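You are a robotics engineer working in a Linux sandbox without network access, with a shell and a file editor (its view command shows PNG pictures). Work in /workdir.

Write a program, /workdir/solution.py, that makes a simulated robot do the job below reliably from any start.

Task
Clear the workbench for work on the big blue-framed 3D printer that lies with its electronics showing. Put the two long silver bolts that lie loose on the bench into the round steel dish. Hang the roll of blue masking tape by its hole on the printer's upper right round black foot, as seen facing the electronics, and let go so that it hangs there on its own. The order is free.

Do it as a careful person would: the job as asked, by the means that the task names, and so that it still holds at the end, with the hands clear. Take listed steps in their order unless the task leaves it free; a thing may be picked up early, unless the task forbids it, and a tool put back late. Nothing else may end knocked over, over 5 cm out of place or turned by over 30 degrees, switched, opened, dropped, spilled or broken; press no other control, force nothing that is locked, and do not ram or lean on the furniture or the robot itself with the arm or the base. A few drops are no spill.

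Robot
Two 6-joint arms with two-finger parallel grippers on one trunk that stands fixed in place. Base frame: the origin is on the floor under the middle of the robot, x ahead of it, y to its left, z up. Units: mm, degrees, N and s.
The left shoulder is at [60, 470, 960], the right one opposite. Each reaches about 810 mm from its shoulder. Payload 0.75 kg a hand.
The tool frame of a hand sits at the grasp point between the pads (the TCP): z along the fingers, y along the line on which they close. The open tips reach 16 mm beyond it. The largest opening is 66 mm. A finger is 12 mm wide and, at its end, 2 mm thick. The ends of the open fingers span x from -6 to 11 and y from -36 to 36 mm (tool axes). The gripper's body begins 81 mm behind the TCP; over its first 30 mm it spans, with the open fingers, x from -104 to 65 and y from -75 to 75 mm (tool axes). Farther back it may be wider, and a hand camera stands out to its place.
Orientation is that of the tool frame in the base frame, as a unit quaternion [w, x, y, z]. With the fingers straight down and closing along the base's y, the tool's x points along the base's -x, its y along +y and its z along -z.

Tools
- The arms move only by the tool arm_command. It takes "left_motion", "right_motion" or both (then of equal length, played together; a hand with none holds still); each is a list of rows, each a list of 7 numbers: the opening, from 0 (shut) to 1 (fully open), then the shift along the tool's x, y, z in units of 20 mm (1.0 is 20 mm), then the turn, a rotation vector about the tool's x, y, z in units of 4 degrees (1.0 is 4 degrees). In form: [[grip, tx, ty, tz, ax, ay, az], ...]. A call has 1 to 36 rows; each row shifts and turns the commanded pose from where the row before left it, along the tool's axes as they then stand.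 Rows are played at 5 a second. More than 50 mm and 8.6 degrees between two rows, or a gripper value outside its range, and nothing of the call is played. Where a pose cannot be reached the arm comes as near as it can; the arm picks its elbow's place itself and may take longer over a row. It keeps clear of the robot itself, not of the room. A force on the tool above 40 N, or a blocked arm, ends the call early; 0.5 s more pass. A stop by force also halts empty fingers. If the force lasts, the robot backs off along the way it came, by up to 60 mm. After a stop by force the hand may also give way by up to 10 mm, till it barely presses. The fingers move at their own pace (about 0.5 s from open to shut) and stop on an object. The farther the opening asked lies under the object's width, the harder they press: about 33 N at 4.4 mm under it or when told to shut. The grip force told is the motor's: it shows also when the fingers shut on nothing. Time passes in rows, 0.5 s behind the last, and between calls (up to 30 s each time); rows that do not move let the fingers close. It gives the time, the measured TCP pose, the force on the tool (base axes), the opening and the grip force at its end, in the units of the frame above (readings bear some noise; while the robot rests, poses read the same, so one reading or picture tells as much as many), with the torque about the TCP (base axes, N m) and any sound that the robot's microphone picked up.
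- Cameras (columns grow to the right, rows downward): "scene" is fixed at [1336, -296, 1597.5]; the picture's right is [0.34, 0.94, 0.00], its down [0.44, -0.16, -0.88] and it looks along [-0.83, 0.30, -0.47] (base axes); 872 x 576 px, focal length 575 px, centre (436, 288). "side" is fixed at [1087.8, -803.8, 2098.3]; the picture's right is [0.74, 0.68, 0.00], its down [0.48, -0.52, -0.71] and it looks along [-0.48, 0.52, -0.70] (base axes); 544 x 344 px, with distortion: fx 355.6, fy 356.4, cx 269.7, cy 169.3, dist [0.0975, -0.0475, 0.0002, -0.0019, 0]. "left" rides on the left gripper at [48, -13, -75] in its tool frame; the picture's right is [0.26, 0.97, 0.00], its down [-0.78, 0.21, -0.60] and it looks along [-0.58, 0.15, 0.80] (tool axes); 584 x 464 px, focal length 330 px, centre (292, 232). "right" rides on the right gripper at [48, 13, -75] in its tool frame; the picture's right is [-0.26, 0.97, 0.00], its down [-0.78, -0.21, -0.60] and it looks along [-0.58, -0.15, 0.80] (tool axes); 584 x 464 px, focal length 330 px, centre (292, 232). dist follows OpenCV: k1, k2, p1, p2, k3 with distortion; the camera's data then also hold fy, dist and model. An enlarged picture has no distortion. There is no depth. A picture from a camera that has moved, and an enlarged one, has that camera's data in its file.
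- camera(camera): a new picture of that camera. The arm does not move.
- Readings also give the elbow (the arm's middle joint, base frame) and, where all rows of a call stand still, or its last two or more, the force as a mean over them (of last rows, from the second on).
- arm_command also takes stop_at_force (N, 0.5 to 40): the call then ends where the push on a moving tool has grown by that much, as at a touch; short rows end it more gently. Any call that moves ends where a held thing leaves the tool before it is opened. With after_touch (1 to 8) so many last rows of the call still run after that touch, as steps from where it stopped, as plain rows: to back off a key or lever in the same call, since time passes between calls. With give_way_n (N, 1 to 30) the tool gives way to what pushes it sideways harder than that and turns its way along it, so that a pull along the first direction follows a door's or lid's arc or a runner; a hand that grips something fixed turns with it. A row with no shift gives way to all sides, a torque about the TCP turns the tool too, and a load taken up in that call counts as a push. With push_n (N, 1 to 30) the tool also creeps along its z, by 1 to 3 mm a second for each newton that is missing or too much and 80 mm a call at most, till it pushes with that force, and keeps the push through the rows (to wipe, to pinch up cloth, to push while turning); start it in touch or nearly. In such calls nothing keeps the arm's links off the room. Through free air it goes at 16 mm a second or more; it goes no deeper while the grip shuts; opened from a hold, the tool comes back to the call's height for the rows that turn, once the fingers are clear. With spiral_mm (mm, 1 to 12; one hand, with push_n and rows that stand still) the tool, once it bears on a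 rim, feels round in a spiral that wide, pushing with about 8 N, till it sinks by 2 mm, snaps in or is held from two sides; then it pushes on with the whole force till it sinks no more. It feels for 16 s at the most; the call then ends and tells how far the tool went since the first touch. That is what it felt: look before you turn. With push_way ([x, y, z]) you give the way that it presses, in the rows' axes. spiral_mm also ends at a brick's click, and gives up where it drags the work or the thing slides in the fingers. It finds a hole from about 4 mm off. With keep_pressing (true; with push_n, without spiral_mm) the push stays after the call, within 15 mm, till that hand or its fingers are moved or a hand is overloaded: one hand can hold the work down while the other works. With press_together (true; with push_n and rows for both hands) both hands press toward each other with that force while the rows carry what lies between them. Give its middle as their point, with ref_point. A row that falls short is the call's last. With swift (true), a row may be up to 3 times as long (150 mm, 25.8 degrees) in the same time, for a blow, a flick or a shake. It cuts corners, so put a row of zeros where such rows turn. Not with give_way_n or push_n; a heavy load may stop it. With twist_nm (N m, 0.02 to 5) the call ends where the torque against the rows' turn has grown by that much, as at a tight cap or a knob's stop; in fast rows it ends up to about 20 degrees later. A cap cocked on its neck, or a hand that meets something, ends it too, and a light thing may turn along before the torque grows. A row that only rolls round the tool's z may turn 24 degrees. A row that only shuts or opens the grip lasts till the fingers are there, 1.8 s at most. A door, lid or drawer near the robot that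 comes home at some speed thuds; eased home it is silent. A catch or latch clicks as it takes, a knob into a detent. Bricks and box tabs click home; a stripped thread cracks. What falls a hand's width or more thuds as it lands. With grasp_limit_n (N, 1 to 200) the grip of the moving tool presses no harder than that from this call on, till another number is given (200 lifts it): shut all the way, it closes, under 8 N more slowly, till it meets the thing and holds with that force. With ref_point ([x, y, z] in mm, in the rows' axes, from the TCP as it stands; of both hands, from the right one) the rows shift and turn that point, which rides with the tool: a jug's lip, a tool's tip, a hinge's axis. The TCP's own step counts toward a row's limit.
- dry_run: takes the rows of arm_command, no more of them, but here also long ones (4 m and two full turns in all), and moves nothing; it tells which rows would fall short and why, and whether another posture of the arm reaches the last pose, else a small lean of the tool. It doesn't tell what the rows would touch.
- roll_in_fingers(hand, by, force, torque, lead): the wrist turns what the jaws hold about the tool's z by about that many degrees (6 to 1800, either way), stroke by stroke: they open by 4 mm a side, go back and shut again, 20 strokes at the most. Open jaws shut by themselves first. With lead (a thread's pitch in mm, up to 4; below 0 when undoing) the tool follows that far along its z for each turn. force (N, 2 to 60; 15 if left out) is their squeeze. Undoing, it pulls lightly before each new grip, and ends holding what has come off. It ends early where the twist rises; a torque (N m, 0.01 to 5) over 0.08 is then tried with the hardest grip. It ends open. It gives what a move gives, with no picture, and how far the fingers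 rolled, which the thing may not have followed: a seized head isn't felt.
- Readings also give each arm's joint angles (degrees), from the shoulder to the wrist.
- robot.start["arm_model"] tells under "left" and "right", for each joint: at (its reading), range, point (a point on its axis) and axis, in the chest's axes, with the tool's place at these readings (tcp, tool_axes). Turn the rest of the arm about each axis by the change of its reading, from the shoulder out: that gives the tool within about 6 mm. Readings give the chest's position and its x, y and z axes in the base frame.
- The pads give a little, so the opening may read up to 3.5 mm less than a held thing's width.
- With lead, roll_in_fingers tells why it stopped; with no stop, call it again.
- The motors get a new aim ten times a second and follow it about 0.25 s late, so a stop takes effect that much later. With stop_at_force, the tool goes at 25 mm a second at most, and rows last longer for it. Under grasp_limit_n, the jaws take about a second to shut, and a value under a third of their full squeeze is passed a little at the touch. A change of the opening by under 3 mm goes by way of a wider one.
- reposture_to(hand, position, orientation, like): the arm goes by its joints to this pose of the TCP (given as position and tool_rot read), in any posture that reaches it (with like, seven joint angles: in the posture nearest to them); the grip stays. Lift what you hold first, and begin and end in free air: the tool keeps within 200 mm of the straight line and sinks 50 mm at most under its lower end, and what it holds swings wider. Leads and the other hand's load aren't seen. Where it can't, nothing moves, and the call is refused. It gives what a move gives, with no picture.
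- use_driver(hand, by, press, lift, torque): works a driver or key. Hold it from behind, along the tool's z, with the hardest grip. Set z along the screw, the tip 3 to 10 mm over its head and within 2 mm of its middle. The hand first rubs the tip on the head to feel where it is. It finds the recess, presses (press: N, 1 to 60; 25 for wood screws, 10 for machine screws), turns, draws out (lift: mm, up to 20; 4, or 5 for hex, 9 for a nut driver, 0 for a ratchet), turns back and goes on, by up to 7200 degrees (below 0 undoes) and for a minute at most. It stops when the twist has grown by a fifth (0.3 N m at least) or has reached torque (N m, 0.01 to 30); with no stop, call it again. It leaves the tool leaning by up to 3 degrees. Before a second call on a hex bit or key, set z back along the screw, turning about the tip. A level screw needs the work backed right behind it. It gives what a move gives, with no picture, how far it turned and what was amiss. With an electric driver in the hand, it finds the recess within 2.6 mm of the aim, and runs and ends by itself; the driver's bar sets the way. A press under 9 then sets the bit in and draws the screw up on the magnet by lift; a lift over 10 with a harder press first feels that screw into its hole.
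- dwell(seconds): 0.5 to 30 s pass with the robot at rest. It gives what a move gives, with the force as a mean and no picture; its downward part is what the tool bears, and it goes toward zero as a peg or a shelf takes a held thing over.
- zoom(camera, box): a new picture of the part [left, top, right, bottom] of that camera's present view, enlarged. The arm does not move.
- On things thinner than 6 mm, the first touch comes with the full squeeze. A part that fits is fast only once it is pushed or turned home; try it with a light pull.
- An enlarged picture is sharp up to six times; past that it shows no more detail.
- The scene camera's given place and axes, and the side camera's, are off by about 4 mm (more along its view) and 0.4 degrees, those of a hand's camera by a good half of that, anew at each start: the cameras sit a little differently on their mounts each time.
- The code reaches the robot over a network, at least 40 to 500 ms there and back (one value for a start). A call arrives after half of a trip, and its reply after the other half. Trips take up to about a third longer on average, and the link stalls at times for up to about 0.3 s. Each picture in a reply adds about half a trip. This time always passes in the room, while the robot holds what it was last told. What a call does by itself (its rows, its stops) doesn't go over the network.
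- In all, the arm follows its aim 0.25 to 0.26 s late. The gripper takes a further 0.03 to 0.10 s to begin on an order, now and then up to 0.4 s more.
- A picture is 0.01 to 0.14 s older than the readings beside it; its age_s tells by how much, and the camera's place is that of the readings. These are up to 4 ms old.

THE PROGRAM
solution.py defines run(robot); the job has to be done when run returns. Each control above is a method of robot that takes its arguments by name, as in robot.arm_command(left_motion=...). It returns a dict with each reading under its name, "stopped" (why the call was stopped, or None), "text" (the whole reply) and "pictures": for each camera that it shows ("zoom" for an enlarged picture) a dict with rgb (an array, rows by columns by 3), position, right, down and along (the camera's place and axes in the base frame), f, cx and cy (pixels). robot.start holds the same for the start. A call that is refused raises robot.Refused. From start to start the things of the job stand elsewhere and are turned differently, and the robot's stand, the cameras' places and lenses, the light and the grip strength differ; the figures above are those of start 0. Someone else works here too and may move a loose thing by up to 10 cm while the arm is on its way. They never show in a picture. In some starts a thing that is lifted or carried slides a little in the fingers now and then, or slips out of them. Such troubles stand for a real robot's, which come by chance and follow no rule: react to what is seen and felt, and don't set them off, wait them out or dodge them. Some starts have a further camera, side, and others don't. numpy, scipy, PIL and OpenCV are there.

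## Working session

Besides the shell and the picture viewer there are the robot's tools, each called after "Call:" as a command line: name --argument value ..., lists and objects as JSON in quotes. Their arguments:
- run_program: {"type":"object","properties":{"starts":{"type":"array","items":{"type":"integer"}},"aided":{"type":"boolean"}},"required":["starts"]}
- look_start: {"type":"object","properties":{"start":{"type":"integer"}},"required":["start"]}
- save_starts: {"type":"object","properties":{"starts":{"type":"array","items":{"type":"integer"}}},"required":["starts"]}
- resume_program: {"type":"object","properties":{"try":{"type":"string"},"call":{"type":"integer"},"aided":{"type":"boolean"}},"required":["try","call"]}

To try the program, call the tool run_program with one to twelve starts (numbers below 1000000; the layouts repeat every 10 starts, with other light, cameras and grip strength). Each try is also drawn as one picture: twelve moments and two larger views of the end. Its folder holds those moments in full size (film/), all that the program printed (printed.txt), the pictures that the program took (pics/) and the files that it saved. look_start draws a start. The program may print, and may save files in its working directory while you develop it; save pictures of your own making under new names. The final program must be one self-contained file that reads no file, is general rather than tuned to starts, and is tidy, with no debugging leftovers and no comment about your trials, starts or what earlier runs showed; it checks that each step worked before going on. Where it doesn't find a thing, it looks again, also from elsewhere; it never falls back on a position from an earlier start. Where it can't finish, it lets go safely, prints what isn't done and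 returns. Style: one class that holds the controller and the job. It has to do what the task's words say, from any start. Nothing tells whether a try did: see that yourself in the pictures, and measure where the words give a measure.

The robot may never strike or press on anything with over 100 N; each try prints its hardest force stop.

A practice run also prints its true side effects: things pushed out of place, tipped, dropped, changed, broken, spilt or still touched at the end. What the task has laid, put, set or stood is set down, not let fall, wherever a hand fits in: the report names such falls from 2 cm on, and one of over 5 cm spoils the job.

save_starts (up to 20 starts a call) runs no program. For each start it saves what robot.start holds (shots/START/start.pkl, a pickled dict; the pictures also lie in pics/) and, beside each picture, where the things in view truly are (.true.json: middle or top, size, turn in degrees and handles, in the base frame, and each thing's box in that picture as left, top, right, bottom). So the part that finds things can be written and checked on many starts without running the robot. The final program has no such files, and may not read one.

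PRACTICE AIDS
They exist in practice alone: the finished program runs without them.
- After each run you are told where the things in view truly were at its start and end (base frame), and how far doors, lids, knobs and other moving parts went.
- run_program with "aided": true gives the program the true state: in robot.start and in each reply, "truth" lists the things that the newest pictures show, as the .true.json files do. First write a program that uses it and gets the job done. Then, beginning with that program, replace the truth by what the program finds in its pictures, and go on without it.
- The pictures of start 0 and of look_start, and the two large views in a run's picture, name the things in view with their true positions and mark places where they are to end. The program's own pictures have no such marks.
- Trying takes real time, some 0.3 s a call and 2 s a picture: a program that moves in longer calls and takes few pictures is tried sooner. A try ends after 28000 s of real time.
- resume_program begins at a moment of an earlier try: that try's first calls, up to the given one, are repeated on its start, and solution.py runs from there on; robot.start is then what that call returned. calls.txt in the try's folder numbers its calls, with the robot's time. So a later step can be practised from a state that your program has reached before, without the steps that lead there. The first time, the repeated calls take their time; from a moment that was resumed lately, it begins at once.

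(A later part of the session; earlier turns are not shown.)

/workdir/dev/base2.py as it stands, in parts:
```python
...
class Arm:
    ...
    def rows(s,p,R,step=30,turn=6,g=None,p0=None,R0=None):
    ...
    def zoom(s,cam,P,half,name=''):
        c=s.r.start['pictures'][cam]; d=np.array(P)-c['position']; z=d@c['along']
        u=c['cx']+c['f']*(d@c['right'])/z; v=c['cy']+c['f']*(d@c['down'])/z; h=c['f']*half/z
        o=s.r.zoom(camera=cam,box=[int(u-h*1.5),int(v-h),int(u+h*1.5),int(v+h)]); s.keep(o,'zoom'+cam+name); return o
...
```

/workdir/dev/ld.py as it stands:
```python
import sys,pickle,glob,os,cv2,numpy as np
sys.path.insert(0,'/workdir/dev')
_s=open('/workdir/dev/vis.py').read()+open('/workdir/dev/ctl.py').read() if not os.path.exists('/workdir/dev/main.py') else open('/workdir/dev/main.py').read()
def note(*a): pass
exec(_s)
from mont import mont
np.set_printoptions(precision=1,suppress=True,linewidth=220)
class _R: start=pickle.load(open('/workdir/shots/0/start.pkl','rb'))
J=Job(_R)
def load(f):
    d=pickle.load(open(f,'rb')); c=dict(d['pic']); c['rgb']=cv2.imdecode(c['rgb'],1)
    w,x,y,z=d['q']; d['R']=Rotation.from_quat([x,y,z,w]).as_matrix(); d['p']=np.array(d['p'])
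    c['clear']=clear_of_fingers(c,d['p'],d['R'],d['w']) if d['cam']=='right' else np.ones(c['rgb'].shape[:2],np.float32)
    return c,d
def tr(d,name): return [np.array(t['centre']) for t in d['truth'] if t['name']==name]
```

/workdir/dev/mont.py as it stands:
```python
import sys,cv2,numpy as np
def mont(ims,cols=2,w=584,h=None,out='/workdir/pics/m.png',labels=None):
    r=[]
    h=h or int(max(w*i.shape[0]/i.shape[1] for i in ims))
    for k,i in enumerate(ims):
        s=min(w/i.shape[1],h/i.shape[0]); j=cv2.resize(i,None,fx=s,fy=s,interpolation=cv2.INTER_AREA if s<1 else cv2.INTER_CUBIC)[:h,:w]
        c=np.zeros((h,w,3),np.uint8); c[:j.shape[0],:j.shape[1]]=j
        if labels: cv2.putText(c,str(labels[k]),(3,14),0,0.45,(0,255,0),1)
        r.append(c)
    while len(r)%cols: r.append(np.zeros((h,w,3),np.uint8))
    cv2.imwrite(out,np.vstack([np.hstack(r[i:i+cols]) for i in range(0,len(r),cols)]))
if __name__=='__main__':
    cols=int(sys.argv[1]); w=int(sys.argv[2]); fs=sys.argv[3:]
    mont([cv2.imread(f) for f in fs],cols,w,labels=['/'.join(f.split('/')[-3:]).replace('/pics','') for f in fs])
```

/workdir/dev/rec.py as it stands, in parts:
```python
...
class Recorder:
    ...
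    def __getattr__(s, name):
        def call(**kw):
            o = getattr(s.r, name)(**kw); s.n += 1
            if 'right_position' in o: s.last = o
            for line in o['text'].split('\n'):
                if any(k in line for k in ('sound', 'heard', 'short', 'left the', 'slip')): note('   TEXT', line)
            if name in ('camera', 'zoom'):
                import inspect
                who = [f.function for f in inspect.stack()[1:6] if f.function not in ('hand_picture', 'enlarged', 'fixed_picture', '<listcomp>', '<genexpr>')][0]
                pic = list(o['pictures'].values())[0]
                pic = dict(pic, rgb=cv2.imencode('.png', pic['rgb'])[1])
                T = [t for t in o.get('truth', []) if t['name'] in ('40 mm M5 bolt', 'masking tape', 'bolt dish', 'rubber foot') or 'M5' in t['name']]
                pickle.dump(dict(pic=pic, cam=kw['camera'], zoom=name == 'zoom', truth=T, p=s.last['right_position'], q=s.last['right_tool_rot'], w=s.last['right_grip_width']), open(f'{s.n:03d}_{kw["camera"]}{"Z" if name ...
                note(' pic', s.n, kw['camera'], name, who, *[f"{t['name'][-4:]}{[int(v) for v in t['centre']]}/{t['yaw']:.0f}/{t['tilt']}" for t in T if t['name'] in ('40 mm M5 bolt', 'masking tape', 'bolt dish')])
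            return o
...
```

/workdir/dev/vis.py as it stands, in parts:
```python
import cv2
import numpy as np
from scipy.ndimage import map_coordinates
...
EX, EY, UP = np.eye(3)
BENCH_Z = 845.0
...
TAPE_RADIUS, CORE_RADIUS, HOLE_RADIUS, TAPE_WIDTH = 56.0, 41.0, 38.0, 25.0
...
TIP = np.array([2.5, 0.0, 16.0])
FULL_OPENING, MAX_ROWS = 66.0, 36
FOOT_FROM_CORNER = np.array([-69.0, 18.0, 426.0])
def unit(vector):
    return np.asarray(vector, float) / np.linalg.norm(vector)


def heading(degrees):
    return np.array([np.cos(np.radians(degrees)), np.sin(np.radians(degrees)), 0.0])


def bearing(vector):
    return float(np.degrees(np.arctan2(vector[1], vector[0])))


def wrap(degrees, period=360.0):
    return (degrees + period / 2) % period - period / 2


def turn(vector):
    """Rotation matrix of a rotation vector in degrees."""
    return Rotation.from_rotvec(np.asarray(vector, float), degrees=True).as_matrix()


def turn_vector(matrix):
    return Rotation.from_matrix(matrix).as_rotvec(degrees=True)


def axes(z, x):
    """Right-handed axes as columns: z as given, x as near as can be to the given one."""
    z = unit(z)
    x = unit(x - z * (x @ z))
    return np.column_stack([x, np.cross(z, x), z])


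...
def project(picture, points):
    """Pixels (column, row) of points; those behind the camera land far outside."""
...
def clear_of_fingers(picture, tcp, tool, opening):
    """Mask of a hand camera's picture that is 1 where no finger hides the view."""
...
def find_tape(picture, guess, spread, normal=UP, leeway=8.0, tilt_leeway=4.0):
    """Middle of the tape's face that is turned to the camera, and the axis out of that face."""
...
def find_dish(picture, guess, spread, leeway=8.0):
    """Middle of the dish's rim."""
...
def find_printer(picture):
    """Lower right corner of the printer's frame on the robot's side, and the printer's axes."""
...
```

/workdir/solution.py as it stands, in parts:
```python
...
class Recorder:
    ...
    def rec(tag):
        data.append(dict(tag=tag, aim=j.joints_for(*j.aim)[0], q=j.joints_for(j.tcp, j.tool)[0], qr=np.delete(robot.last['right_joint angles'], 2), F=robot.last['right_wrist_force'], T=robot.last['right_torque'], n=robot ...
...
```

```bash
cd /workdir/dev; cat > t12.py <<'EOF'
from ld import *
ims=[]
for st in (1,2,6):
    for f in sorted(glob.glob(f'/workdir/runs/007_start{st}/*rightZ_run.pkl')):
        c,d=load(f); ims.append(c['rgb'][...,::-1].copy()); print(f,d['p'],tr(d,'rubber foot'),c['rgb'].shape,c['f'])
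mont(ims,3,480)
EOF
python3 t12.py
```

```text
/workdir/runs/007_start1/089_rightZ_run.pkl [ 180.8   84.4 1200.9] [array([ 288.,  141., 1281.]), array([ 288.,  558., 1281.])] (464, 584, 3) 634.5
/workdir/runs/007_start1/092_rightZ_run.pkl [ 211.6   86.  1219.4] [array([ 288.,  141., 1281.]), array([ 288.,  558., 1281.])] (464, 584, 3) 629.3
/workdir/runs/007_start1/095_rightZ_run.pkl [ 241.7   96.6 1219.9] [array([ 288.,  141., 1281.]), array([ 288.,  558., 1281.])] (464, 584, 3) 536.5
/workdir/runs/007_start2/088_rightZ_run.pkl [ 182.6   33.6 1203.6] [array([ 288.,   91., 1281.]), array([ 288.,  508., 1281.]), array([288.,  91., 868.])] (464, 584, 3) 637.2
/workdir/runs/007_start2/091_rightZ_run.pkl [ 212.4   36.2 1220. ] [array([ 288.,   91., 1281.]), array([ 288.,  508., 1281.]), array([288.,  91., 868.])] (464, 584, 3) 626.7
/workdir/runs/007_start2/094_rightZ_run.pkl [ 241.7   46.7 1220.8] [array([ 288.,   91., 1281.]), array([ 288.,  508., 1281.]), array([288.,  91., 868.])] (464, 584, 3) 531.0
/workdir/runs/007_start6/089_rightZ_run.pkl [ 182.4   85.6 1201.1] [array([ 288.,  141., 1281.]), array([288., 141., 868.])] (464, 584, 3) 624.1
/workdir/runs/007_start6/092_rightZ_run.pkl [ 212.5   86.7 1220.1] [array([ 288.,  141., 1281.]), array([288., 141., 868.])] (464, 584, 3) 621.6
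/workdir/runs/007_start6/095_rightZ_run.pkl [ 242.4   96.9 1221.1] [array([ 288.,  141., 1281.]), array([288., 141., 868.])] (464, 584, 3) 529.1
```

View /workdir/pics/m.png

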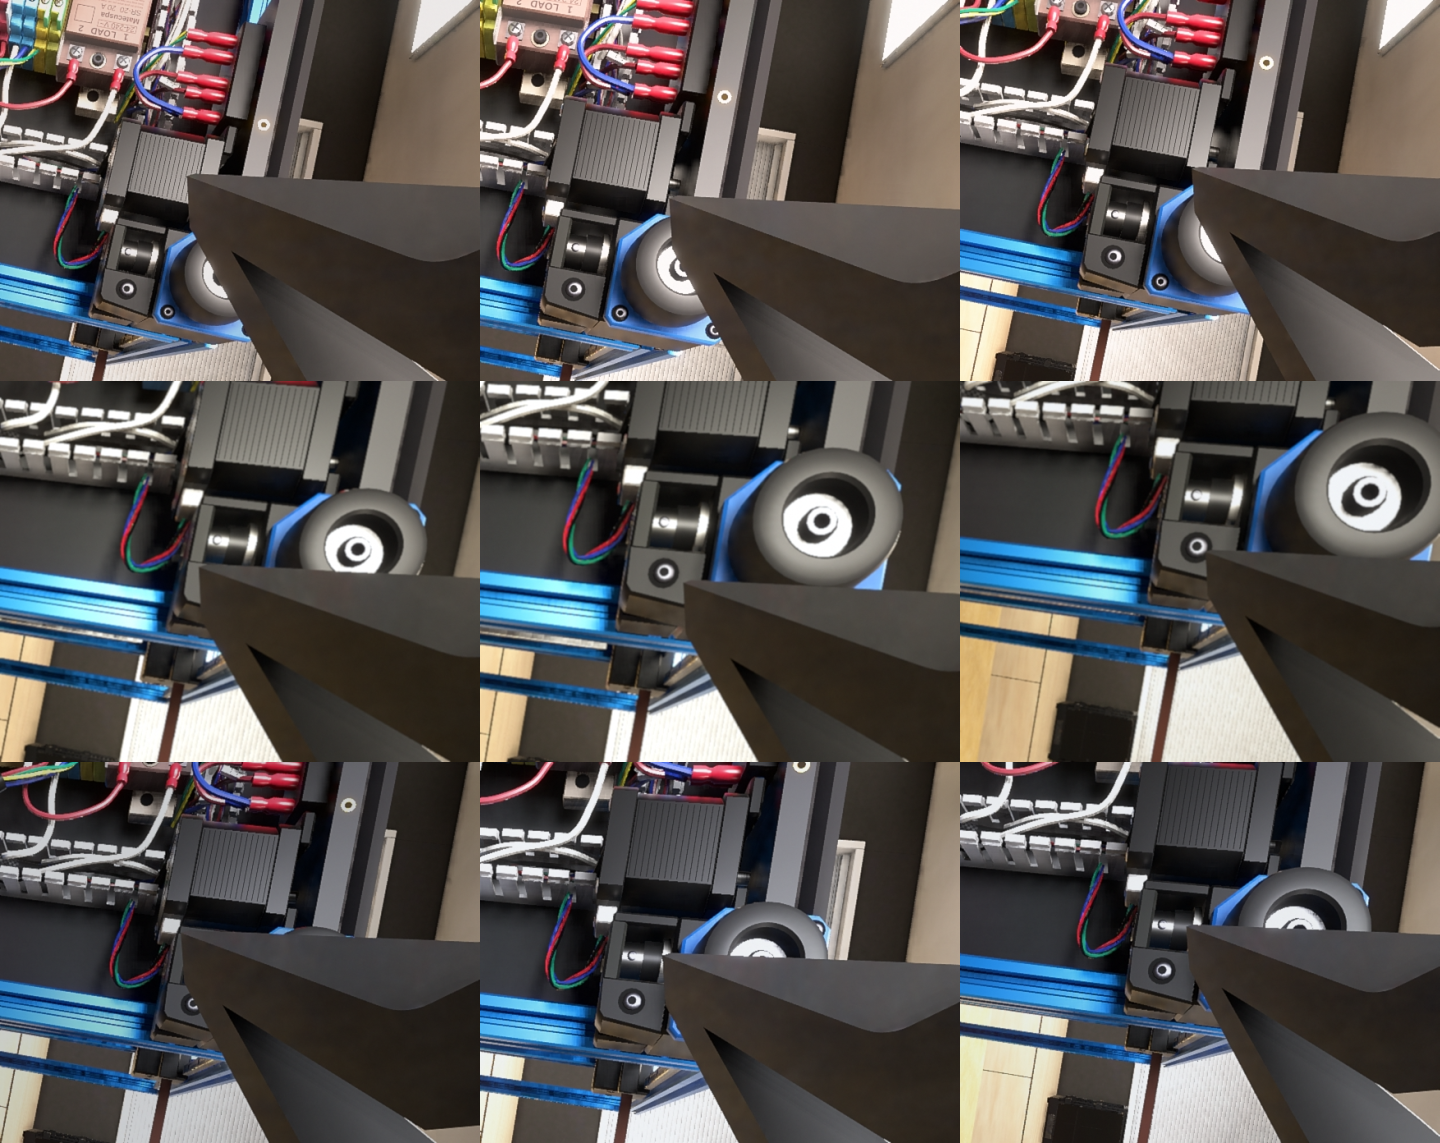

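```bash
cd /workdir/dev; cat > t13.py <<'EOF'
from ld import *
import json
for s in range(10):
    T=json.load(open(glob.glob(f'/workdir/shots/{s}/pics/*scene*.true.json')[0]))
    T=T if isinstance(T,list) else T.get('things',T)
    if s==0: print(sorted({t['name'] for t in T}))
    dish=[t for t in T if t['name']=='bolt dish'][0]; c=np.array(dish['centre'])
    print(s,'dish',c,dish['yaw'],[ (t['name'][:8],(np.array(t['centre'])-c).round().tolist(),round(t['yaw']),t['size']) for t in T if np.linalg.norm(np.array(t['centre'])-c)<58 and t is not dish] if s in(0,1,5) else '')
    for t in T:
        if t['name']=='40 mm M5 bolt':
            m=np.array(t['centre']); print('    bolt',m,'dist',round(np.linalg.norm((m-J.shoulder)[:2])),'rel',round(wrap(t['yaw']-bearing(m-J.shoulder),180)))
ims=[]
for f in sorted(glob.glob('/workdir/runs/006_start1/*right_run.pkl'))[6:10]:
    c,d=load(f); ims.append(c['rgb'][...,::-1].copy())
mont(ims,2,584)
EOF
python3 t13.py
```

```text
['40 mm M5 bolt', 'belt end', 'bolt dish', 'hex driver', 'jumper bag', 'masking tape', 'precision screwdriver']
0 dish [ 610. -280.  866.] -90.0 []
    bolt [ 569. -456.  849.] dist 509 rel 23
    bolt [ 384. -249.  849.] dist 392 rel 29
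1 dish [ 610. -230.  866.] -90.0 []
    bolt [ 456. -329.  849.] dist 420 rel 84
    bolt [ 443. -224.  849.] dist 455 rel 80
2 dish [ 610. -280.  866.] -90.0 
    bolt [ 579. -413.  849.] dist 522 rel 57
    bolt [ 385. -239.  849.] dist 399 rel -40
3 dish [ 610. -230.  866.] -90.0 
    bolt [ 539. -350.  849.] dist 494 rel -44
    bolt [ 401. -176.  849.] dist 450 rel -90
4 dish [ 610. -230.  866.] -90.0 
    bolt [ 420. -283.  849.] dist 406 rel 59
    bolt [ 458. -166.  849.] dist 501 rel 11
5 dish [ 660. -280.  866.] -90.0 []
    bolt [ 475. -329.  849.] dist 438 rel 57
    bolt [ 480. -294.  849.] dist 455 rel 17
6 dish [ 610. -230.  866.] -90.0 
    bolt [ 514. -337.  849.] dist 473 rel 52
    bolt [ 368. -238.  849.] dist 386 rel -34
7 dish [ 660. -180.  866.] -90.0 
    bolt [ 487. -319.  849.] dist 453 rel -20
    bolt [ 450. -211.  849.] dist 468 rel 6
8 dish [ 610. -230.  866.] -90.0 
    bolt [ 490. -424.  849.] dist 432 rel -58
    bolt [ 407. -138.  849.] dist 480 rel 72
9 dish [ 610. -230.  866.] -90.0 
    bolt [ 544. -355.  849.] dist 497 rel -18
    bolt [ 517. -309.  849.] dist 485 rel 46
```

View /workdir/pics/m.png

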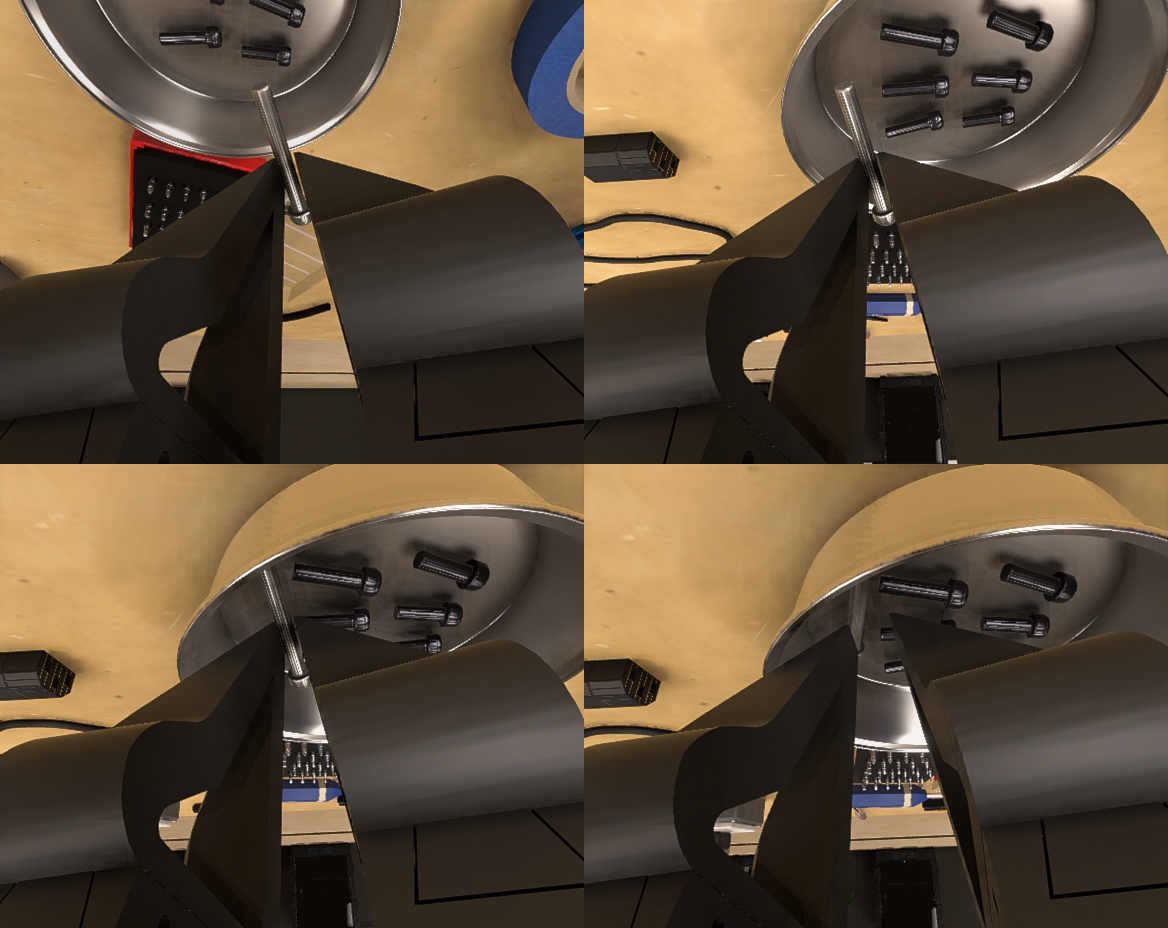

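```bash
cd /workdir/dev; cp ctl.py ctl_old.py; cat > ctl.py <<'EOF'


def leaning(azimuth, lean, flipped=False):
    """Tool axes that lean from straight down toward an azimuth, closing across it. The hand
    camera is on the under side, or on the upper side when flipped."""
    way = heading(azimuth)
    return axes(np.sin(np.radians(lean)) * way - np.cos(np.radians(lean)) * UP, way if flipped else -way)


def viewing(point, way, distance, x):
    """Pose in which the hand camera sees a point along a way, clear of the fingers."""
    tool = axes(way, x) @ axes(GAZE, EX).T
    return point - distance * unit(way) - tool @ CAMERA, tool


def hand_points(opening):
    """Points on the outside of the gripper, in tool axes."""
    fingers = [[2.5 + sx * (6 + 0.3 * d), sy * (opening / 2 + 2 + 0.38 * d), 16 - d]
               for d in (0, 10, 20, 30, 45, 65) for sx in (-1, 0, 1) for sy in (-1, 1)]
    body = [[x, y, -81] for x in (-35, 20) for y in (-75, -40, 0, 40, 75)]
    body += [[x, y, z] for x, z in ((-100, -91), (-104, -115), (-70, -100)) for y in (-24, 0, 24)]
    body += [[55, 13, -66], [65, 13, -81], [0, 0, -140], [0, 0, -200]]
    return np.array(fingers + body, float)


def gap_to_drum(points, centre, radius, top):
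    """Distance of each point from an upright cylinder that stands on the bench."""
    out, above = np.linalg.norm((points - centre)[:, :2], axis=1) - radius, points[:, 2] - top
    return np.where((out > 0) & (above > 0), np.hypot(out, above), np.maximum(out, above))


def gap_to_rod(points, middle, way, half):
    """Distance of each point from a line piece."""
    along = np.clip((points - middle) @ way, -half, half)
    return np.linalg.norm(points - middle - np.outer(along, way), axis=1)


def easing(count):
    """Shares of a move for its rows: it starts briskly and ends gently."""
    return np.sin(np.arange(1, count + 1) / count * np.pi / 2)


GAZE = unit([-0.25, -0.06, 1.0])
CAMERA = np.array([48.0, 13.0, -75.0])
SLACK = np.array([0.45, 1.9, 0.55, 0.45, 0.55, 0.4])


class Job:
    """Drives the right arm and does the job with it."""

    def __init__(self, robot):
        self.robot = robot
        start = robot.start
        model = start["arm_model"]["right"]
        points = np.array(model["point"])
        self.shoulder = start["chest position"] + points[1]
        upper = points[3] - points[1]
        self.upper_arm = np.linalg.norm(upper)
        self.forearm = np.linalg.norm(points[5] - points[3])
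        self.hand_length = np.linalg.norm(model["tcp"] - points[5])
        self.crook = np.degrees(np.arctan2(upper @ heading(model["at"][0]), upper[2])) - model["at"][1]
        self.limits = np.delete(np.array(model["range"], float), 2, 0)
        self.fixed_cameras = [name for name in ("scene", "side") if name in start["pictures"]]
        self.offsets, self.mount = np.zeros(6), np.zeros(6)
        self.read(start)
        self.home = self.tcp, self.tool
        self.aim, self.lead, self.sense = self.joints, np.array([0, -1.0, 0, 0, 0, 0]), np.ones(6)
        self.grip = FULL_OPENING
        self.dish = self.tape = self.foot = None
        self.laid = []

    # Arm

    def read(self, reply):
        w, x, y, z = reply["right_tool_rot"]
        self.told = np.array(reply["right_position"], float), Rotation.from_quat([x, y, z, w]).as_matrix()
        self.opening = reply["right_grip_width"]
        self.locate()

    def locate(self):
        """Works out where the hand truly is from what the motors tell."""
        self.joints = self.joints_for(*self.told)[0] + self.offsets
        self.tcp, self.tool = self.pose_of(self.joints)

    def pose_of(self, joints):
        """TCP and tool axes at six joint angles."""
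        base, shoulder, elbow, roll, pitch, twist = joints
        upper = about(2, base) @ about(1, shoulder + self.crook)
        fore = about(2, base) @ about(1, shoulder + elbow)
        tool = fore @ about(2, roll) @ about(1, pitch) @ about(2, twist)
        return self.shoulder + self.upper_arm * upper[:, 2] + self.forearm * fore[:, 2] + self.hand_length * tool[:, 2], tool

    def joints_for(self, tcp, tool):
        """Joint angles for a pose, elbow up, and how many mm the arm could stretch farther."""
        wrist = tcp - self.hand_length * tool[:, 2] - self.shoulder
        a, b = self.upper_arm, self.forearm
        spare = a + b - np.linalg.norm(wrist)
        span = a + b - max(spare, 0.01)
        base = bearing(wrist)
        rise = np.degrees(np.arctan2(np.hypot(*wrist[:2]), wrist[2]) - np.arccos((a * a + span * span - b * b) / (2 * a * span)))
        bend = 180 - np.degrees(np.arccos((a * a + b * b - span * span) / (2 * a * b)))
        rest = (about(2, base) @ about(1, rise + bend)).T @ tool
        roll, twist = bearing(rest[:, 2]), bearing([-rest[2, 0], rest[2, 1]])
        pitch = np.degrees(np.arccos(np.clip(rest[2, 2], -1, 1)))
        return np.array([base, rise - self.crook, bend + self.crook, roll, pitch, twist]), spare

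    def ease(self, tcp, tool):
        """How far a pose is from the arm's limits, in mm of stretch or degrees; below 0 it is past one."""
        joints, spare = self.joints_for(tcp, tool)
        joints -= self.offsets
        return min(spare, (joints - self.limits[:, 0]).min(), (self.limits[:, 1] - joints).min(), joints[4] - 12)

    def send(self, aims, **options):
        """Leads the commanded pose through joint angles. Tells whether the arm went all the way."""
        rows, (tcp, tool) = [], self.pose_of(self.aim)
        for aim in aims:
            far, turned = self.pose_of(aim)
            count = int(max(np.linalg.norm(far - tcp) / 42, np.linalg.norm(turn_vector(tool.T @ turned)) / 7.5)) + 1
            for joints in np.linspace(self.aim, aim, count + 1)[1:]:
                far, turned = self.pose_of(joints)
                rows.append([self.grip / FULL_OPENING, *(tool.T @ (far - tcp) / 20).tolist(), *(turn_vector(tool.T @ turned) / 4).tolist()])
                tcp, tool = far, turned
            self.aim = aim
        for first in range(0, len(rows), MAX_ROWS):
            reply = self.robot.arm_command(right_motion=rows[first:first + MAX_ROWS], **options)
            self.read(reply)
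            if reply["stopped"]:
                note('   STOP', reply['stopped'], reply['right_wrist_force'])  #dbg
                self.aim = self.joints + self.lead + self.sense * SLACK / 2
                return False
        return True

    def follow(self, path, touching=False):
        """Leads the joints along a path. Friction holds each one back by its slack, so the aim
        runs ahead of it; how far is learnt from every move that ends in free air."""
        at, aims, run = self.joints, [], np.zeros(6)
        for goal in path:
            moving = abs(goal - at) > 0.08
            sense = np.where(moving, np.sign(goal - at), self.sense)
            if not aims:
                aims.append(at + self.lead + sense * SLACK / 2)
            run = np.where(sense == self.sense, run, 0) + moving * abs(goal - at)
            at, self.sense = np.where(moving, goal, at), sense
            aims.append(at + self.lead + sense * SLACK / 2)
        whole = self.send(aims + aims[-1:])
        if whole and not touching:
            lag = self.aim - self.joints
            self.lead += 0.5 * (run > 0.7) * (lag - self.sense * SLACK / 2 - self.lead)
            self.lead = np.clip(self.lead, lag - SLACK / 2, lag + SLACK / 2)
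        goal = self.pose_of(path[-1])  #dbg
        note('   move', len(aims), 'p', self.tcp, 'err', self.tcp - goal[0], turn_vector(self.tool @ goal[1].T), 'F', self.robot.last['right_wrist_force'], 'w', self.opening, 'q', self.joints.round().astype(int), 't', self.robot.last['t'])  #dbg
        return whole

    def glide(self, tcp, tool=None, pace=20.0, touching=False):
        """Moves the hand in a straight line, about pace mm a row."""
        swing = np.zeros(3) if tool is None else turn_vector(tool @ self.tool.T)
        count = int(1.3 * max(np.linalg.norm(tcp - self.tcp) / pace, np.linalg.norm(swing) * 3 / pace)) + 2
        return self.follow([self.joints_for(self.tcp + (tcp - self.tcp) * t, turn(swing * t) @ self.tool)[0]
                            for t in easing(count)], touching)

    def bring(self, tcp, tool, within=2.0, pace=20.0):
        """Glides to a pose and corrects till the hand is there."""
        for _ in range(3):
            if not self.glide(tcp, tool, pace):
                return False
            if np.linalg.norm(tcp - self.tcp) <= within:
                break
        return True

    def lowest(self, tcp, tool):
        return tcp[2] + (hand_points(self.grip) @ tool[2]).min()

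    def swing(self, *stations, pace=35.0):
        """Moves through the stations (TCP, tool axes), evenly in the joints, never dipping between them."""
        path, before = [], self.joints
        for station in stations:
            after = self.joints_for(*station)[0]
            floor = min(self.lowest(*self.pose_of(before)), self.lowest(*station))
            fine = [self.pose_of(joints) for joints in np.linspace(before, after, 11)]
            count = int(10 * max(max(np.linalg.norm(b[0] - a[0]) / pace, np.linalg.norm(turn_vector(b[1] @ a[1].T)) * 5 / pace)
                                 for a, b in zip(fine, fine[1:]))) + 2
            for t in easing(count + 2) if station is stations[-1] else np.arange(1, count + 1) / count:
                tcp, tool = self.pose_of(before + (after - before) * t)
                path.append(self.joints_for(tcp + max(floor - self.lowest(tcp, tool), 0) * UP, tool)[0])
            before = after
        return self.follow(path)

    def set_grip(self, opening):
        self.grip = opening
        self.send([self.aim] * 3)
        note('   grip', opening, 'w', self.opening, 'p', self.tcp)  #dbg

    # Cameras

    def placed(self, picture):
        """A hand camera's picture with that camera's true place and axes, and the fingers masked."""
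        swing = self.tool @ turn(self.mount[:3]) @ self.told[1].T
        lens = self.told[1].T @ (picture["position"] - self.told[0]) + self.mount[3:]
        picture = dict(picture, position=self.tcp + self.tool @ lens, **{k: swing @ picture[k] for k in ("right", "down", "along")})
        return dict(picture, clear=clear_of_fingers(picture, self.tcp, self.tool, self.opening))

    def hand_picture(self, zoom_on=None, half=None):
        """A picture of the hand camera, or the part of it round a point."""
        picture = self.placed(self.robot.camera(camera="right")["pictures"]["right"])
        return picture if zoom_on is None else self.placed(self.enlarged("right", picture, zoom_on, half))

    def enlarged(self, camera, view, centre, half):
        """The part of a camera's view that holds a box of that half size round a point."""
        corners = centre + np.array([[x, y, z] for x in (-1, 1) for y in (-1, 1) for z in (-1, 1)]) * half
        pixels = project(view, corners)
        size = np.array(view["rgb"].shape[1::-1])
        low, high = np.clip(pixels.min(0), 0, size - 40), np.clip(pixels.max(0), 40, size)
        box = [int(v) for v in (*low, *np.maximum(high, low + 40))]
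        return self.robot.zoom(camera=camera, box=box)["pictures"]["zoom"]

    def fixed_picture(self, camera, centre, half):
        picture = self.enlarged(camera, self.robot.start["pictures"][camera], centre, half)
        return dict(picture, clear=np.ones(picture["rgb"].shape[:2], np.float32))

    # Calibration

    def calibration_views(self, count=7):
        """Poses that see the tape from postures as unlike each other as can be."""
        ahead, poses = bearing(self.tape - self.shoulder), []
        for azimuth, lean, spin, distance in product(range(-60, 61, 30), (15, 30, 45), (-150, -60, 20, 90, 150), (230, 290)):
            way = leaning(ahead + azimuth, lean)[:, 2]
            tcp, tool = viewing(self.tape, way, distance, heading(ahead + 180 - spin))
            points = tcp + hand_points(FULL_OPENING) @ tool.T
            if self.ease(tcp, tool) > 12 and points[:, 2].min() > BENCH_Z + 100 and points[:, 1].max() < self.foot[1] - 120:
                poses.append((tcp, tool))
        joints = np.array([self.joints_for(*pose)[0] for pose in poses]).reshape(-1, 6)
        scaled = joints * [1, 1, 1, 1, 1, 0.4]
        chosen = [int(np.argmin(joints[:, 5]))] if poses else []
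        while 0 < len(chosen) < min(count, len(poses)):
            chosen.append(int(np.linalg.norm(scaled[:, None] - scaled[chosen], axis=2).min(1).argmax()))
        return [poses[k] for k in sorted(chosen, key=lambda k: joints[k, 5])]

    def fit_arm(self, sightings):
        """Fits the joints' offsets and the camera's seat to sightings of the tape, each the told
        joint angles with the tape's middle and axis from the camera. Gives the worst miss."""
        def misses(v):
            seat, result = turn(v[6:9]), []
            for joints, middle, axis in sightings:
                tcp, tool = self.pose_of(joints + v[:6])
                place = tcp + tool @ (CAMERA + v[9:12] + seat @ middle)
                result.append([*(place - [*v[12:], BENCH_Z + TAPE_WIDTH]), *np.degrees(tool @ seat @ axis)[:2]])
            return np.array(result)

        usual = np.r_[np.zeros(12), self.tape[:2]]
        spread = np.r_[1.2, [3.0] * 5, [0.35] * 3, [2.0] * 3, 10.0, 10.0]
        values = least_squares(lambda v: np.r_[misses(v).ravel() / 0.7, (v - usual) / spread], usual).x
        self.lead += self.offsets - values[:6]
        self.offsets, self.mount = values[:6], values[6:12]
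        self.locate()
        note('  fit', len(sightings), values, 'worst', abs(misses(values)).max(0))  #dbg
        return np.linalg.norm(misses(values)[:, :3], axis=1).max()

    def calibrate(self):
        """The motors' readings are off by some degrees: learns by how much from views of the tape."""
        sightings = []
        for pose in self.calibration_views():
            self.swing(pose)
            picture = self.hand_picture()
            found = find_tape(picture, self.tape, (110, 110), UP, 15.0, 15.0)
            note('  tape', found and (found[0], found[1] * 57.3, found[2]))  #dbg
            if found and found[2] > 0.4:
                camera = self.tool @ turn(self.mount[:3])
                sightings.append((self.joints - self.offsets, camera.T @ (found[0] - picture["position"]), camera.T @ found[1]))
                worst = self.fit_arm(sightings)
        return len(sightings) >= 5 and worst < 4
EOF
python3 - <<'EOF'
s=open('/workdir/dev/vis.py').read()
s=s.replace("import cv2\nimport numpy","from itertools import product\n\nimport cv2\nimport numpy",1)
s=s.replace('''def turn_vector(matrix):''','''def about(axis, degrees):
    """Rotation matrix about the y axis (1) or the z axis (2)."""
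    c, s = np.cos(np.radians(degrees)), np.sin(np.radians(degrees))
    return np.array([[c, 0, s], [0, 1, 0], [-s, 0, c]] if axis == 1 else [[c, -s, 0], [s, c, 0], [0, 0, 1]])


def turn_vector(matrix):''',1)
open('/workdir/dev/vis.py','w').write(s)
r=open('/workdir/dev/rec.py').read()
r=r.replace("w=s.last['right_grip_width'])","w=s.last['right_grip_width'], cal=s.job and (s.job.offsets, s.job.mount))")
r=r.replace("or 'M5' in t['name']]","or 'M5' in t['name'] or 'screw' in t['name']]")
open('/workdir/dev/rec.py','w').write(r)
l=open('/workdir/dev/ld.py').read()
l=l.replace("""    c['clear']=clear""","""    if d['cam']=='right' and d.get('cal'):
        J.offsets,J.mount=d['cal']; J.told=d['p'],d['R']; J.opening=d['w']; J.locate(); d['p'],d['R']=J.tcp,J.tool
        return J.placed(c),d
    c['clear']=clear""")
open('/workdir/dev/ld.py','w').write(l)
EOF
cat > try3.py <<'EOF'

def run(robot):
    robot = Recorder(robot); j = robot.job = Job(robot)
    sc = dict(robot.start['pictures']['scene']); sc['clear'] = np.ones(sc['rgb'].shape[:2], np.float32)
    pr = find_printer(sc)[0]; j.foot = np.array([pr[0], pr[1], 855]) + FOOT_FROM_CORNER
    j.tape = find_tape(sc, np.array([560, -220, 870.]), (220, 350), leeway=1, tilt_leeway=.5)[0]
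    j.dish = find_dish(sc, np.array([560, -220, 887.]), (220, 350), leeway=1)[0]
    T = np.array([t for t in robot.start['truth'] if t['name'] == 'masking tape'][0]['centre']); Ft = T + [-282, 191, 424]
    note('F', j.foot, Ft, 'tape', j.tape, T)
    note('cal', j.calibrate())
    tape = find_tape(j.hand_picture(), j.tape, (100, 100))[0]
    F = j.shoulder + turn((bearing(tape - j.shoulder) - bearing(T - j.shoulder)) * UP) @ (Ft - j.shoulder); note('F in arm frame', F)
    al = np.radians(40); phi = -20 if F[1] < 165 else -3
    Q = turn(phi * EX); R = Q @ axes([np.cos(al), np.sin(al), 0], np.array([-np.sin(al), np.cos(al), 0]))
    p = F + [-12.5, 0, -12] + Q @ np.array([0, -10, -47.])
    way = [(np.array([430, F[1] - 260, 1080]), turn(-45 * EX) @ R), (p + [-20, -200, -30], turn(-20 * EX) @ R)]
    j.swing(*way)
    for a, e, d in ((25, 15, 200), (20, 20, 160), (0, 20, 170), (20, 0, 170), (40, 15, 170)):
        v = viewing(F, heading(a) + np.tan(np.radians(e)) * UP, d, turn(-10 * EX) @ R[:, 0]); note('view', a, e, d, j.ease(*v))
        if j.ease(*v) > 3: j.swing(v); j.hand_picture(F, 45)
    j.swing(*way[::-1])
    az = max(bearing(tape - j.shoulder) + 20, 0); Rg = leaning(az, 40, True); j.grip = 40
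    grasp = lambda t, h: np.array([*t[:2], 870]) - 47 * Rg[:, 1] - Rg @ TIP + (h - 17) * UP
    j.swing((grasp(tape, 100) - 30 * heading(az), Rg))
    for h in (45, 28, 0):
        t = find_tape(j.hand_picture(), tape, (100, 100)); note('tape', t, t[1] * 57.3); tape = t[0]
        j.bring(grasp(tape, h) - h * 0.3 * heading(az), Rg, pace=15)
    t = find_tape(j.hand_picture(), tape, (20, 20)); note('tape', t, t[1] * 57.3)
    j.set_grip(0)
    def held():
        g = j.tcp + j.tool @ np.array([10, 47, 0.0]); n = j.tool @ np.array([np.sin(np.radians(40)), 0, -np.cos(np.radians(40))])
        t = find_tape(j.hand_picture(), g, (16, 16), n, 6, 10); note('held', t and (j.tool.T @ (t[0] - j.tcp), j.tool.T @ t[1] * 57.3, t[2]))
        return j.tool.T @ (t[0] - j.tcp), j.tool.T @ t[1]
    held(); j.glide(j.tcp + 60 * UP - 25 * heading(az), pace=12); held()
    j.swing(*way, (p + [-70, -30, 0], R)); c, n = held()
    R = turn(np.degrees(np.cross(R @ n, -EX))) @ R
    at = lambda x, z: F + [8.5 - 25 + x, 0, z] - R @ c
    j.bring(at(-35, -8), R); held()
    j.glide(at(4, -8), R, pace=6, touching=True); held()
    j.glide(at(4, -21), R, pace=5, touching=True); held()
    j.set_grip(34); j.hand_picture(); j.set_grip(52); j.hand_picture()
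    j.glide(j.tcp - 45 * EX - 10 * EY, pace=8)
    t = find_tape(j.hand_picture(), F + [-16.5, 0, -19], (20, 20), -EX, 6, 10); note('hung', t and (t[0] - F, t[1] * 57.3, t[2]))
    v = viewing(F - 19 * UP, heading(25) + .3 * UP, 230, R[:, 0]); j.swing(v)
    t = find_tape(j.hand_picture(), F + [-16.5, 0, -19], (20, 20), -EX, 6, 10); note('hung', t and (t[0] - F, t[1] * 57.3, t[2]))
    j.swing(*way[::-1]); j.swing(viewing(j.dish, leaning(20, 15)[:, 2], 200, -EX)); j.hand_picture(); j.hand_picture(j.dish - 20 * UP, np.array([60, 60, 20]))
    robot.dwell(seconds=10)
    r = robot.reposture_to(hand='right', position=list(j.told[0] + [0, 0, 10]), orientation=robot.last['right_tool_rot']); note(r['text']); note(j.told[0] + [0, 0, 10], j.pose_of(j.aim)[0])
    r = robot.dry_run(right_motion=[[1, 0, 0, 0, 0, 0, 0]]); note(r['text'])
EOF
cat vis.py ctl.py rec.py try3.py > ../solution.py; cat > t14.py <<'EOF'
from ld import *
import time
for T in ([570,-100],[570,-50],[620,-100],[620,0],[700,50]):
    J.tape=np.array([*T,870.]); J.foot=J.tape+[-282,191,411]
    t=time.time(); V=J.calibration_views(); print(T,time.time()-t)
    for v in V: print('   ',v[0],J.joints_for(*v)[0].round())
EOF
python3 t14.py
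```

```text
[570, -100] 0.029383182525634766
    [ 548.7 -167.7  999.8] [  25.   29.   65.   21.   65. -162.]
    [ 415.2 -139.3 1001.8] [  54.    3.  115.  -66.   29. -154.]
    [ 488.6 -132.5 1057.6] [ 43.  25.  58. -14.  78. -52.]
    [ 511.2 -168.   987.5] [29. 17. 88. 19. 44.  6.]
    [ 495.1 -247.2  995. ] [ 11.   8. 112.  76.  43.  75.]
    [ 430.9 -144.1 1016.9] [ 47.   3. 106. -28.  31. 123.]
    [ 555.9 -174.1 1062.8] [ 24.  35.  41.  20.  85. 142.]
[570, -50] 0.028571128845214844
    [ 552.9 -118.9  999.8] [  29.   37.   52.   20.   70. -159.]
    [ 417.9  -98.7 1001.8] [  56.    8.  108.  -63.   29. -159.]
    [ 490.8  -87.4 1057.6] [ 46.  34.  43. -13.  84. -54.]
    [ 515.5 -121.4  987.5] [33. 23. 79. 18. 47.  9.]
    [ 504.2 -201.5  995. ] [ 17.  13. 105.  74.  42.  79.]
    [ 433.8 -102.5 1016.9] [ 50.   9.  99. -26.  32. 120.]
    [ 557.9 -109.6 1004.9] [ 30.  45.  35.  20.  81. 143.]
[620, -100] 0.029469966888427734
    [ 463.6 -132.5 1001.8] [  49.   10.  106.  -62.   29. -160.]
    [ 597.5 -196.7 1051.8] [  20.   39.   37.   20.   82. -158.]
    [ 532.7 -130.1  985.6] [ 41.  24.  78. -23.  45. -43.]
    [ 509.7 -206.8 1008.9] [ 22.   9. 103.  47.  31.  40.]
    [ 479.1 -137.9 1016.9] [ 43.  10.  96. -26.  33. 119.]
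    [ 605.1 -257.8 1003.3] [  6.  35.  65.  56.  71. 122.]
    [ 547.9 -124.9 1062.5] [ 37.  33.  44.  -4.  76. 152.]
[620, 0] 0.05835080146789551
    [ 556.2  -90.5 1045. ] [  36.   32.   53.    7.   60. -148.]
    [523.   -8.5 981.4] [  54.   45.   46.  -37.   62. -125.]
    [ 484.3  -82.  1003.3] [ 49.  17.  95. -51.  24. -88.]
    [566.1 -71.9 987.5] [34. 39. 51. 15. 57. 14.]
    [ 555.7 -152.1  995. ] [21. 24. 88. 68. 41. 89.]
    [ 484.3  -53.8 1016.9] [ 49.  21.  80. -21.  37. 113.]
    [ 623.2 -158.5 1003.3] [ 15.  52.  35.  52.  77. 135.]
[700, 50] 0.11300134658813477
    [ 620.1  -76.8 1012.9] [  31.   41.   50.   21.   44. -153.]
    [535.8  32.3 995. ] [  58.   53.   37.  -53.   59. -114.]
    [ 563.   -29.8 1003.3] [  46.   35.   66.  -34.   32. -106.]
    [ 600.7  -67.1 1008.9] [31. 39. 55. 30. 44. 62.]
    [ 563.5   -1.6 1016.9] [ 46.  45.  40. -15.  53. 104.]
    [ 633.2 -101.   995. ] [ 23.  43.  55.  54.  45. 109.]
```

Call:
run_program --starts '[1,2,17]' --aided true

```text
start 1: the program crashed; ended at 201 s after 74 calls; force stops 0; side effects: none; picture: runs/008_start1/film.png
truly, at the start (base frame, mm): 40 mm M5 bolt middle [456.0, -329.0, 849.0], turned 104.0 degrees; bolt dish middle [610.0, -230.0, 866.0], turned -90.0 degrees; 40 mm M5 bolt middle [443.0, -224.0, 849.0], turned -67.0 degrees; masking tape middle [570.0, -50.0, 857.0], turned -90.0 degrees; belt end middle [519.0, 626.0, 1266.0], turned to 0.0 degrees (shut 0.0, open 85.0); rubber foot middle [288.0, 558.0, 1281.0], turned -90.0 degrees; jumper bag middle [393.0, 733.0, 848.0], turned -90.0 degrees; belt end middle [519.0, 635.0, 909.0], turned to 0.0 degrees (shut 0.0, open 85.0); precision screwdriver middle [471.0, 685.0, 853.0], turned -39.0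 degrees; hex driver middle [527.0, 742.0, 856.0], turned 10.0 degrees; rubber foot middle [288.0, 558.0, 868.0], turned -90.0 degrees; stepper driver middle [334.0, 396.0, 1139.0], turned -90.0 degrees; hex driver middle [652.0, 775.0, 855.0], turned -4.0 degrees; 3D printer middle [531.0, 350.0, 1066.0], turned -90.0 degrees
truly, at the end (base frame, mm): 40 mm M5 bolt middle [456.0, -329.0, 849.0], turned 104.0 degrees; bolt dish middle [610.0, -230.0, 866.0], turned -90.0 degrees; 40 mm M5 bolt middle [443.0, -224.0, 849.0], turned -67.0 degrees; masking tape middle [286.0, 142.0, 1261.0], turned -94.0 degrees; 20 mm M5 bolt middle [588.0, -243.0, 863.0], turned -102.0 degrees; 20 mm M5 bolt middle [609.0, -243.0, 863.0], turned -86.0 degrees; 16 mm M5 bolt middle [588.0, -210.0, 863.0], turned -110.0 degrees; 20 mm M5 bolt middle [629.0, -242.0, 863.0], turned -70.0 degrees; 16 mm M5 bolt middle [608.0, -211.0, 863.0], turned -94.0 degrees; 16 mm M5 bolt middle [627.0, -211.0, 863.0], turned -78.0 degrees; 3.5 mm cross bit middle [730.0, -264.0, 864.0], turned -98.0 degrees; 3 mm cross bit middle [731.0, -253.0, 864.0], turned -98.0 degrees; 2.5 mm cross bit middle [733.0, -243.0, 864.0], turned -98.0 degrees; 2 mm cross bit middle [735.0, -232.0, 864.0], turned -98.0 degrees; 1.5 mm cross bit middle [736.0, -221.0, 864.0], turned -98.0 degrees; 1.2 mm cross bit middle [738.0, -210.0, 864.0], turned -98.0 degrees
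truly, parts that move: belt end turns from 0 (shut) to 85 (open) degrees: 0 at the start, 0 to 0 on the way, 0 at the end; belt end turns from 0 (shut) to 85 (open) degrees: 0 at the start, 0 to 0 on the way, 0 at the end; belt end turns from 0 (shut) to 85 (open) degrees: -0 at the start, -0 to -0 on the way, -0 at the end; tweezers leg turns from 0 (shut) to 4 (open) degrees: -0 at the start, -0 to -0 on the way, -0 at the end; belt end turns from 0 (shut) to 85 (open) degrees: -0 at the start, -0 to -0 on the way, -0 at the end; printer power switch turns from -11 (shut) to 11 (open) degrees: -11 at the start, -11 to -11 on the way, -11 at the end; wireless antenna turns from 0 (shut) to 90 (open) degrees: 0 at the start, 0 to 0 on the way, 0 at the end; upper right motor pulley turns from 0 (shut) to 360 (open) degrees: -0 at the start, -0 to -0 on the way, -0 at the end
Traceback (most recent call last):
  File "solution.py", line 667, in run
    r = robot.reposture_to(hand='right', position=list(j.told[0] + [0, 0, 10]), orientation=robot.last['right_tool_rot']); note(r['text']); note(j.told[0] + [0, 0, 10], j.pose_of(j.aim)[0])
  File "solution.py", line 606, in call
    o = getattr(s.r, name)(**kw); s.n += 1
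Refused: it found no way there; nothing moved

start 2: the program crashed; ended at 198 s after 72 calls; force stops 0; side effects: none; picture: runs/008_start2/film.png
truly, at the start (base frame, mm): 40 mm M5 bolt middle [579.0, -413.0, 849.0], turned -117.0 degrees; bolt dish middle [610.0, -280.0, 866.0], turned -90.0 degrees; 40 mm M5 bolt middle [385.0, -239.0, 849.0], turned 175.0 degrees; masking tape middle [570.0, -100.0, 857.0], turned -90.0 degrees; rubber foot middle [288.0, 508.0, 1281.0], turned -90.0 degrees; jumper bag middle [393.0, 683.0, 848.0], turned -90.0 degrees; hex driver middle [527.0, 692.0, 856.0], turned 10.0 degrees; precision screwdriver middle [471.0, 635.0, 853.0], turned -39.0 degrees; belt end middle [519.0, 585.0, 909.0], turned to 0.0 degrees (shut 0.0, open 85.0); hex driver middle [652.0, 725.0, 855.0], turned -4.0 degrees
truly, at the end (base frame, mm): 40 mm M5 bolt middle [579.0, -413.0, 849.0], turned -117.0 degrees; bolt dish middle [610.0, -280.0, 866.0], turned -90.0 degrees; 40 mm M5 bolt middle [385.0, -239.0, 849.0], turned 175.0 degrees; masking tape middle [289.0, 91.0, 1271.0], turned -94.0 degrees; 20 mm M5 bolt middle [588.0, -293.0, 863.0], turned -102.0 degrees; 20 mm M5 bolt middle [609.0, -293.0, 863.0], turned -86.0 degrees; 20 mm M5 bolt middle [629.0, -292.0, 863.0], turned -70.0 degrees; 16 mm M5 bolt middle [588.0, -260.0, 863.0], turned -110.0 degrees; 16 mm M5 bolt middle [608.0, -261.0, 863.0], turned -94.0 degrees; 16 mm M5 bolt middle [627.0, -261.0, 863.0], turned -78.0 degrees; 3.5 mm cross bit middle [730.0, -314.0, 864.0], turned -98.0 degrees; 3 mm cross bit middle [731.0, -303.0, 864.0], turned -98.0 degrees; 2.5 mm cross bit middle [733.0, -293.0, 864.0], turned -98.0 degrees; 2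 mm cross bit middle [735.0, -282.0, 864.0], turned -98.0 degrees; 1.5 mm cross bit middle [736.0, -271.0, 864.0], turned -98.0 degrees; 1.2 mm cross bit middle [738.0, -260.0, 864.0], turned -98.0 degrees
truly, parts that move: belt end turns from 0 (shut) to 85 (open) degrees: 0 at the start, 0 to 0 on the way, -0 at the end; tweezers leg turns from 0 (shut) to 4 (open) degrees: -0 at the start, -0 to -0 on the way, -0 at the end; bit case lid turns from 0 (shut) to 163 (open) degrees: 163 at the start, 163 to 163 on the way, 163 at the end; belt end turns from 0 (shut) to 85 (open) degrees: -0 at the start, -0 to -0 on the way, -0 at the end; belt end turns from 0 (shut) to 85 (open) degrees: -0 at the start, -0 to -0 on the way, -0 at the end; belt end turns from 0 (shut) to 85 (open) degrees: 0 at the start, 0 to 0 on the way, 0 at the end; upper right motor pulley turns from 0 (shut) to 360 (open) degrees: -0 at the start, -0 to -0 on the way, -0 at the end
Traceback (most recent call last):
  File "solution.py", line 667, in run
    r = robot.reposture_to(hand='right', position=list(j.told[0] + [0, 0, 10]), orientation=robot.last['right_tool_rot']); note(r['text']); note(j.told[0] + [0, 0, 10], j.pose_of(j.aim)[0])
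  File "solution.py", line 606, in call
    o = getattr(s.r, name)(**kw); s.n += 1
Refused: it found no way there; nothing moved

start 17: the program crashed; ended at 241 s after 82 calls; force stops 0; side effects: none; picture: runs/008_start17/film.png
truly, at the start (base frame, mm): 40 mm M5 bolt middle [487.0, -319.0, 849.0], turned 179.0 degrees; bolt dish middle [660.0, -180.0, 866.0], turned -90.0 degrees; 40 mm M5 bolt middle [450.0, -211.0, 849.0], turned 40.0 degrees; masking tape middle [620.0, 0.0, 857.0], turned -90.0 degrees; jumper bag middle [443.0, 783.0, 848.0], turned -90.0 degrees; belt end middle [569.0, 685.0, 909.0], turned to 0.0 degrees (shut 0.0, open 85.0); precision screwdriver middle [521.0, 735.0, 853.0], turned -39.0 degrees; hex driver middle [577.0, 792.0, 856.0], turned 10.0 degrees; 3D printer middle [581.0, 400.0, 1066.0], turned -90.0 degrees; hex driver middle [702.0, 825.0, 855.0], turned -4.0 degrees
truly, at the end (base frame, mm): 40 mm M5 bolt middle [487.0, -319.0, 849.0], turned 179.0 degrees; bolt dish middle [660.0, -180.0, 866.0], turned -90.0 degrees; 40 mm M5 bolt middle [447.0, -210.0, 849.0], turned 40.0 degrees; masking tape middle [465.0, -154.0, 860.0], turned -63.0 degrees; 20 mm M5 bolt middle [639.0, -192.0, 863.0], turned -102.0 degrees; 20 mm M5 bolt middle [658.0, -193.0, 863.0], turned -86.0 degrees; 16 mm M5 bolt middle [638.0, -160.0, 863.0], turned -110.0 degrees; 20 mm M5 bolt middle [678.0, -192.0, 863.0], turned -70.0 degrees; 16 mm M5 bolt middle [657.0, -161.0, 863.0], turned -94.0 degrees; 16 mm M5 bolt middle [677.0, -161.0, 863.0], turned -78.0 degrees; mains connector middle [700.0, -340.0, 853.0], turned 0.0 degrees; 3.5 mm cross bit middle [780.0, -214.0, 864.0], turned -98.0 degrees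; 3 mm cross bit middle [781.0, -203.0, 864.0], turned -98.0 degrees; 2.5 mm cross bit middle [783.0, -193.0, 864.0], turned -98.0 degrees; 2 mm cross bit middle [785.0, -182.0, 864.0], turned -98.0 degrees; 1.5 mm cross bit middle [786.0, -171.0, 864.0], turned -98.0 degrees
truly, parts that move: belt end turns from 0 (shut) to 85 (open) degrees: 0 at the start, 0 to 0 on the way, -0 at the end; belt end turns from 0 (shut) to 85 (open) degrees: -0 at the start, -0 to -0 on the way, -0 at the end; belt end turns from 0 (shut) to 85 (open) degrees: -0 at the start, -0 to -0 on the way, -0 at the end; belt end turns from 0 (shut) to 85 (open) degrees: 0 at the start, 0 to 0 on the way, 0 at the end; tweezers leg turns from 0 (shut) to 4 (open) degrees: -0 at the start, -0 to -0 on the way, -0 at the end; bit case lid turns from 0 (shut) to 163 (open) degrees: 163 at the start, 163 to 163 on the way, 163 at the end; upper right motor pulley turns from 0 (shut) to 360 (open) degrees: -0 at the start, -0 to -0 on the way, -0 at the end; print head slides from -160 (shut) to 110 (open) mm: 0 at the start, 0 to 0 on the way, 0 at the end
Traceback (most recent call last):
  File "solution.py", line 667, in run
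    r = robot.reposture_to(hand='right', position=list(j.told[0] + [0, 0, 10]), orientation=robot.last['right_tool_rot']); note(r['text']); note(j.told[0] + [0, 0, 10], j.pose_of(j.aim)[0])
  File "solution.py", line 606, in call
    o = getattr(s.r, name)(**kw); s.n += 1
Refused: it found no way there; nothing moved
```

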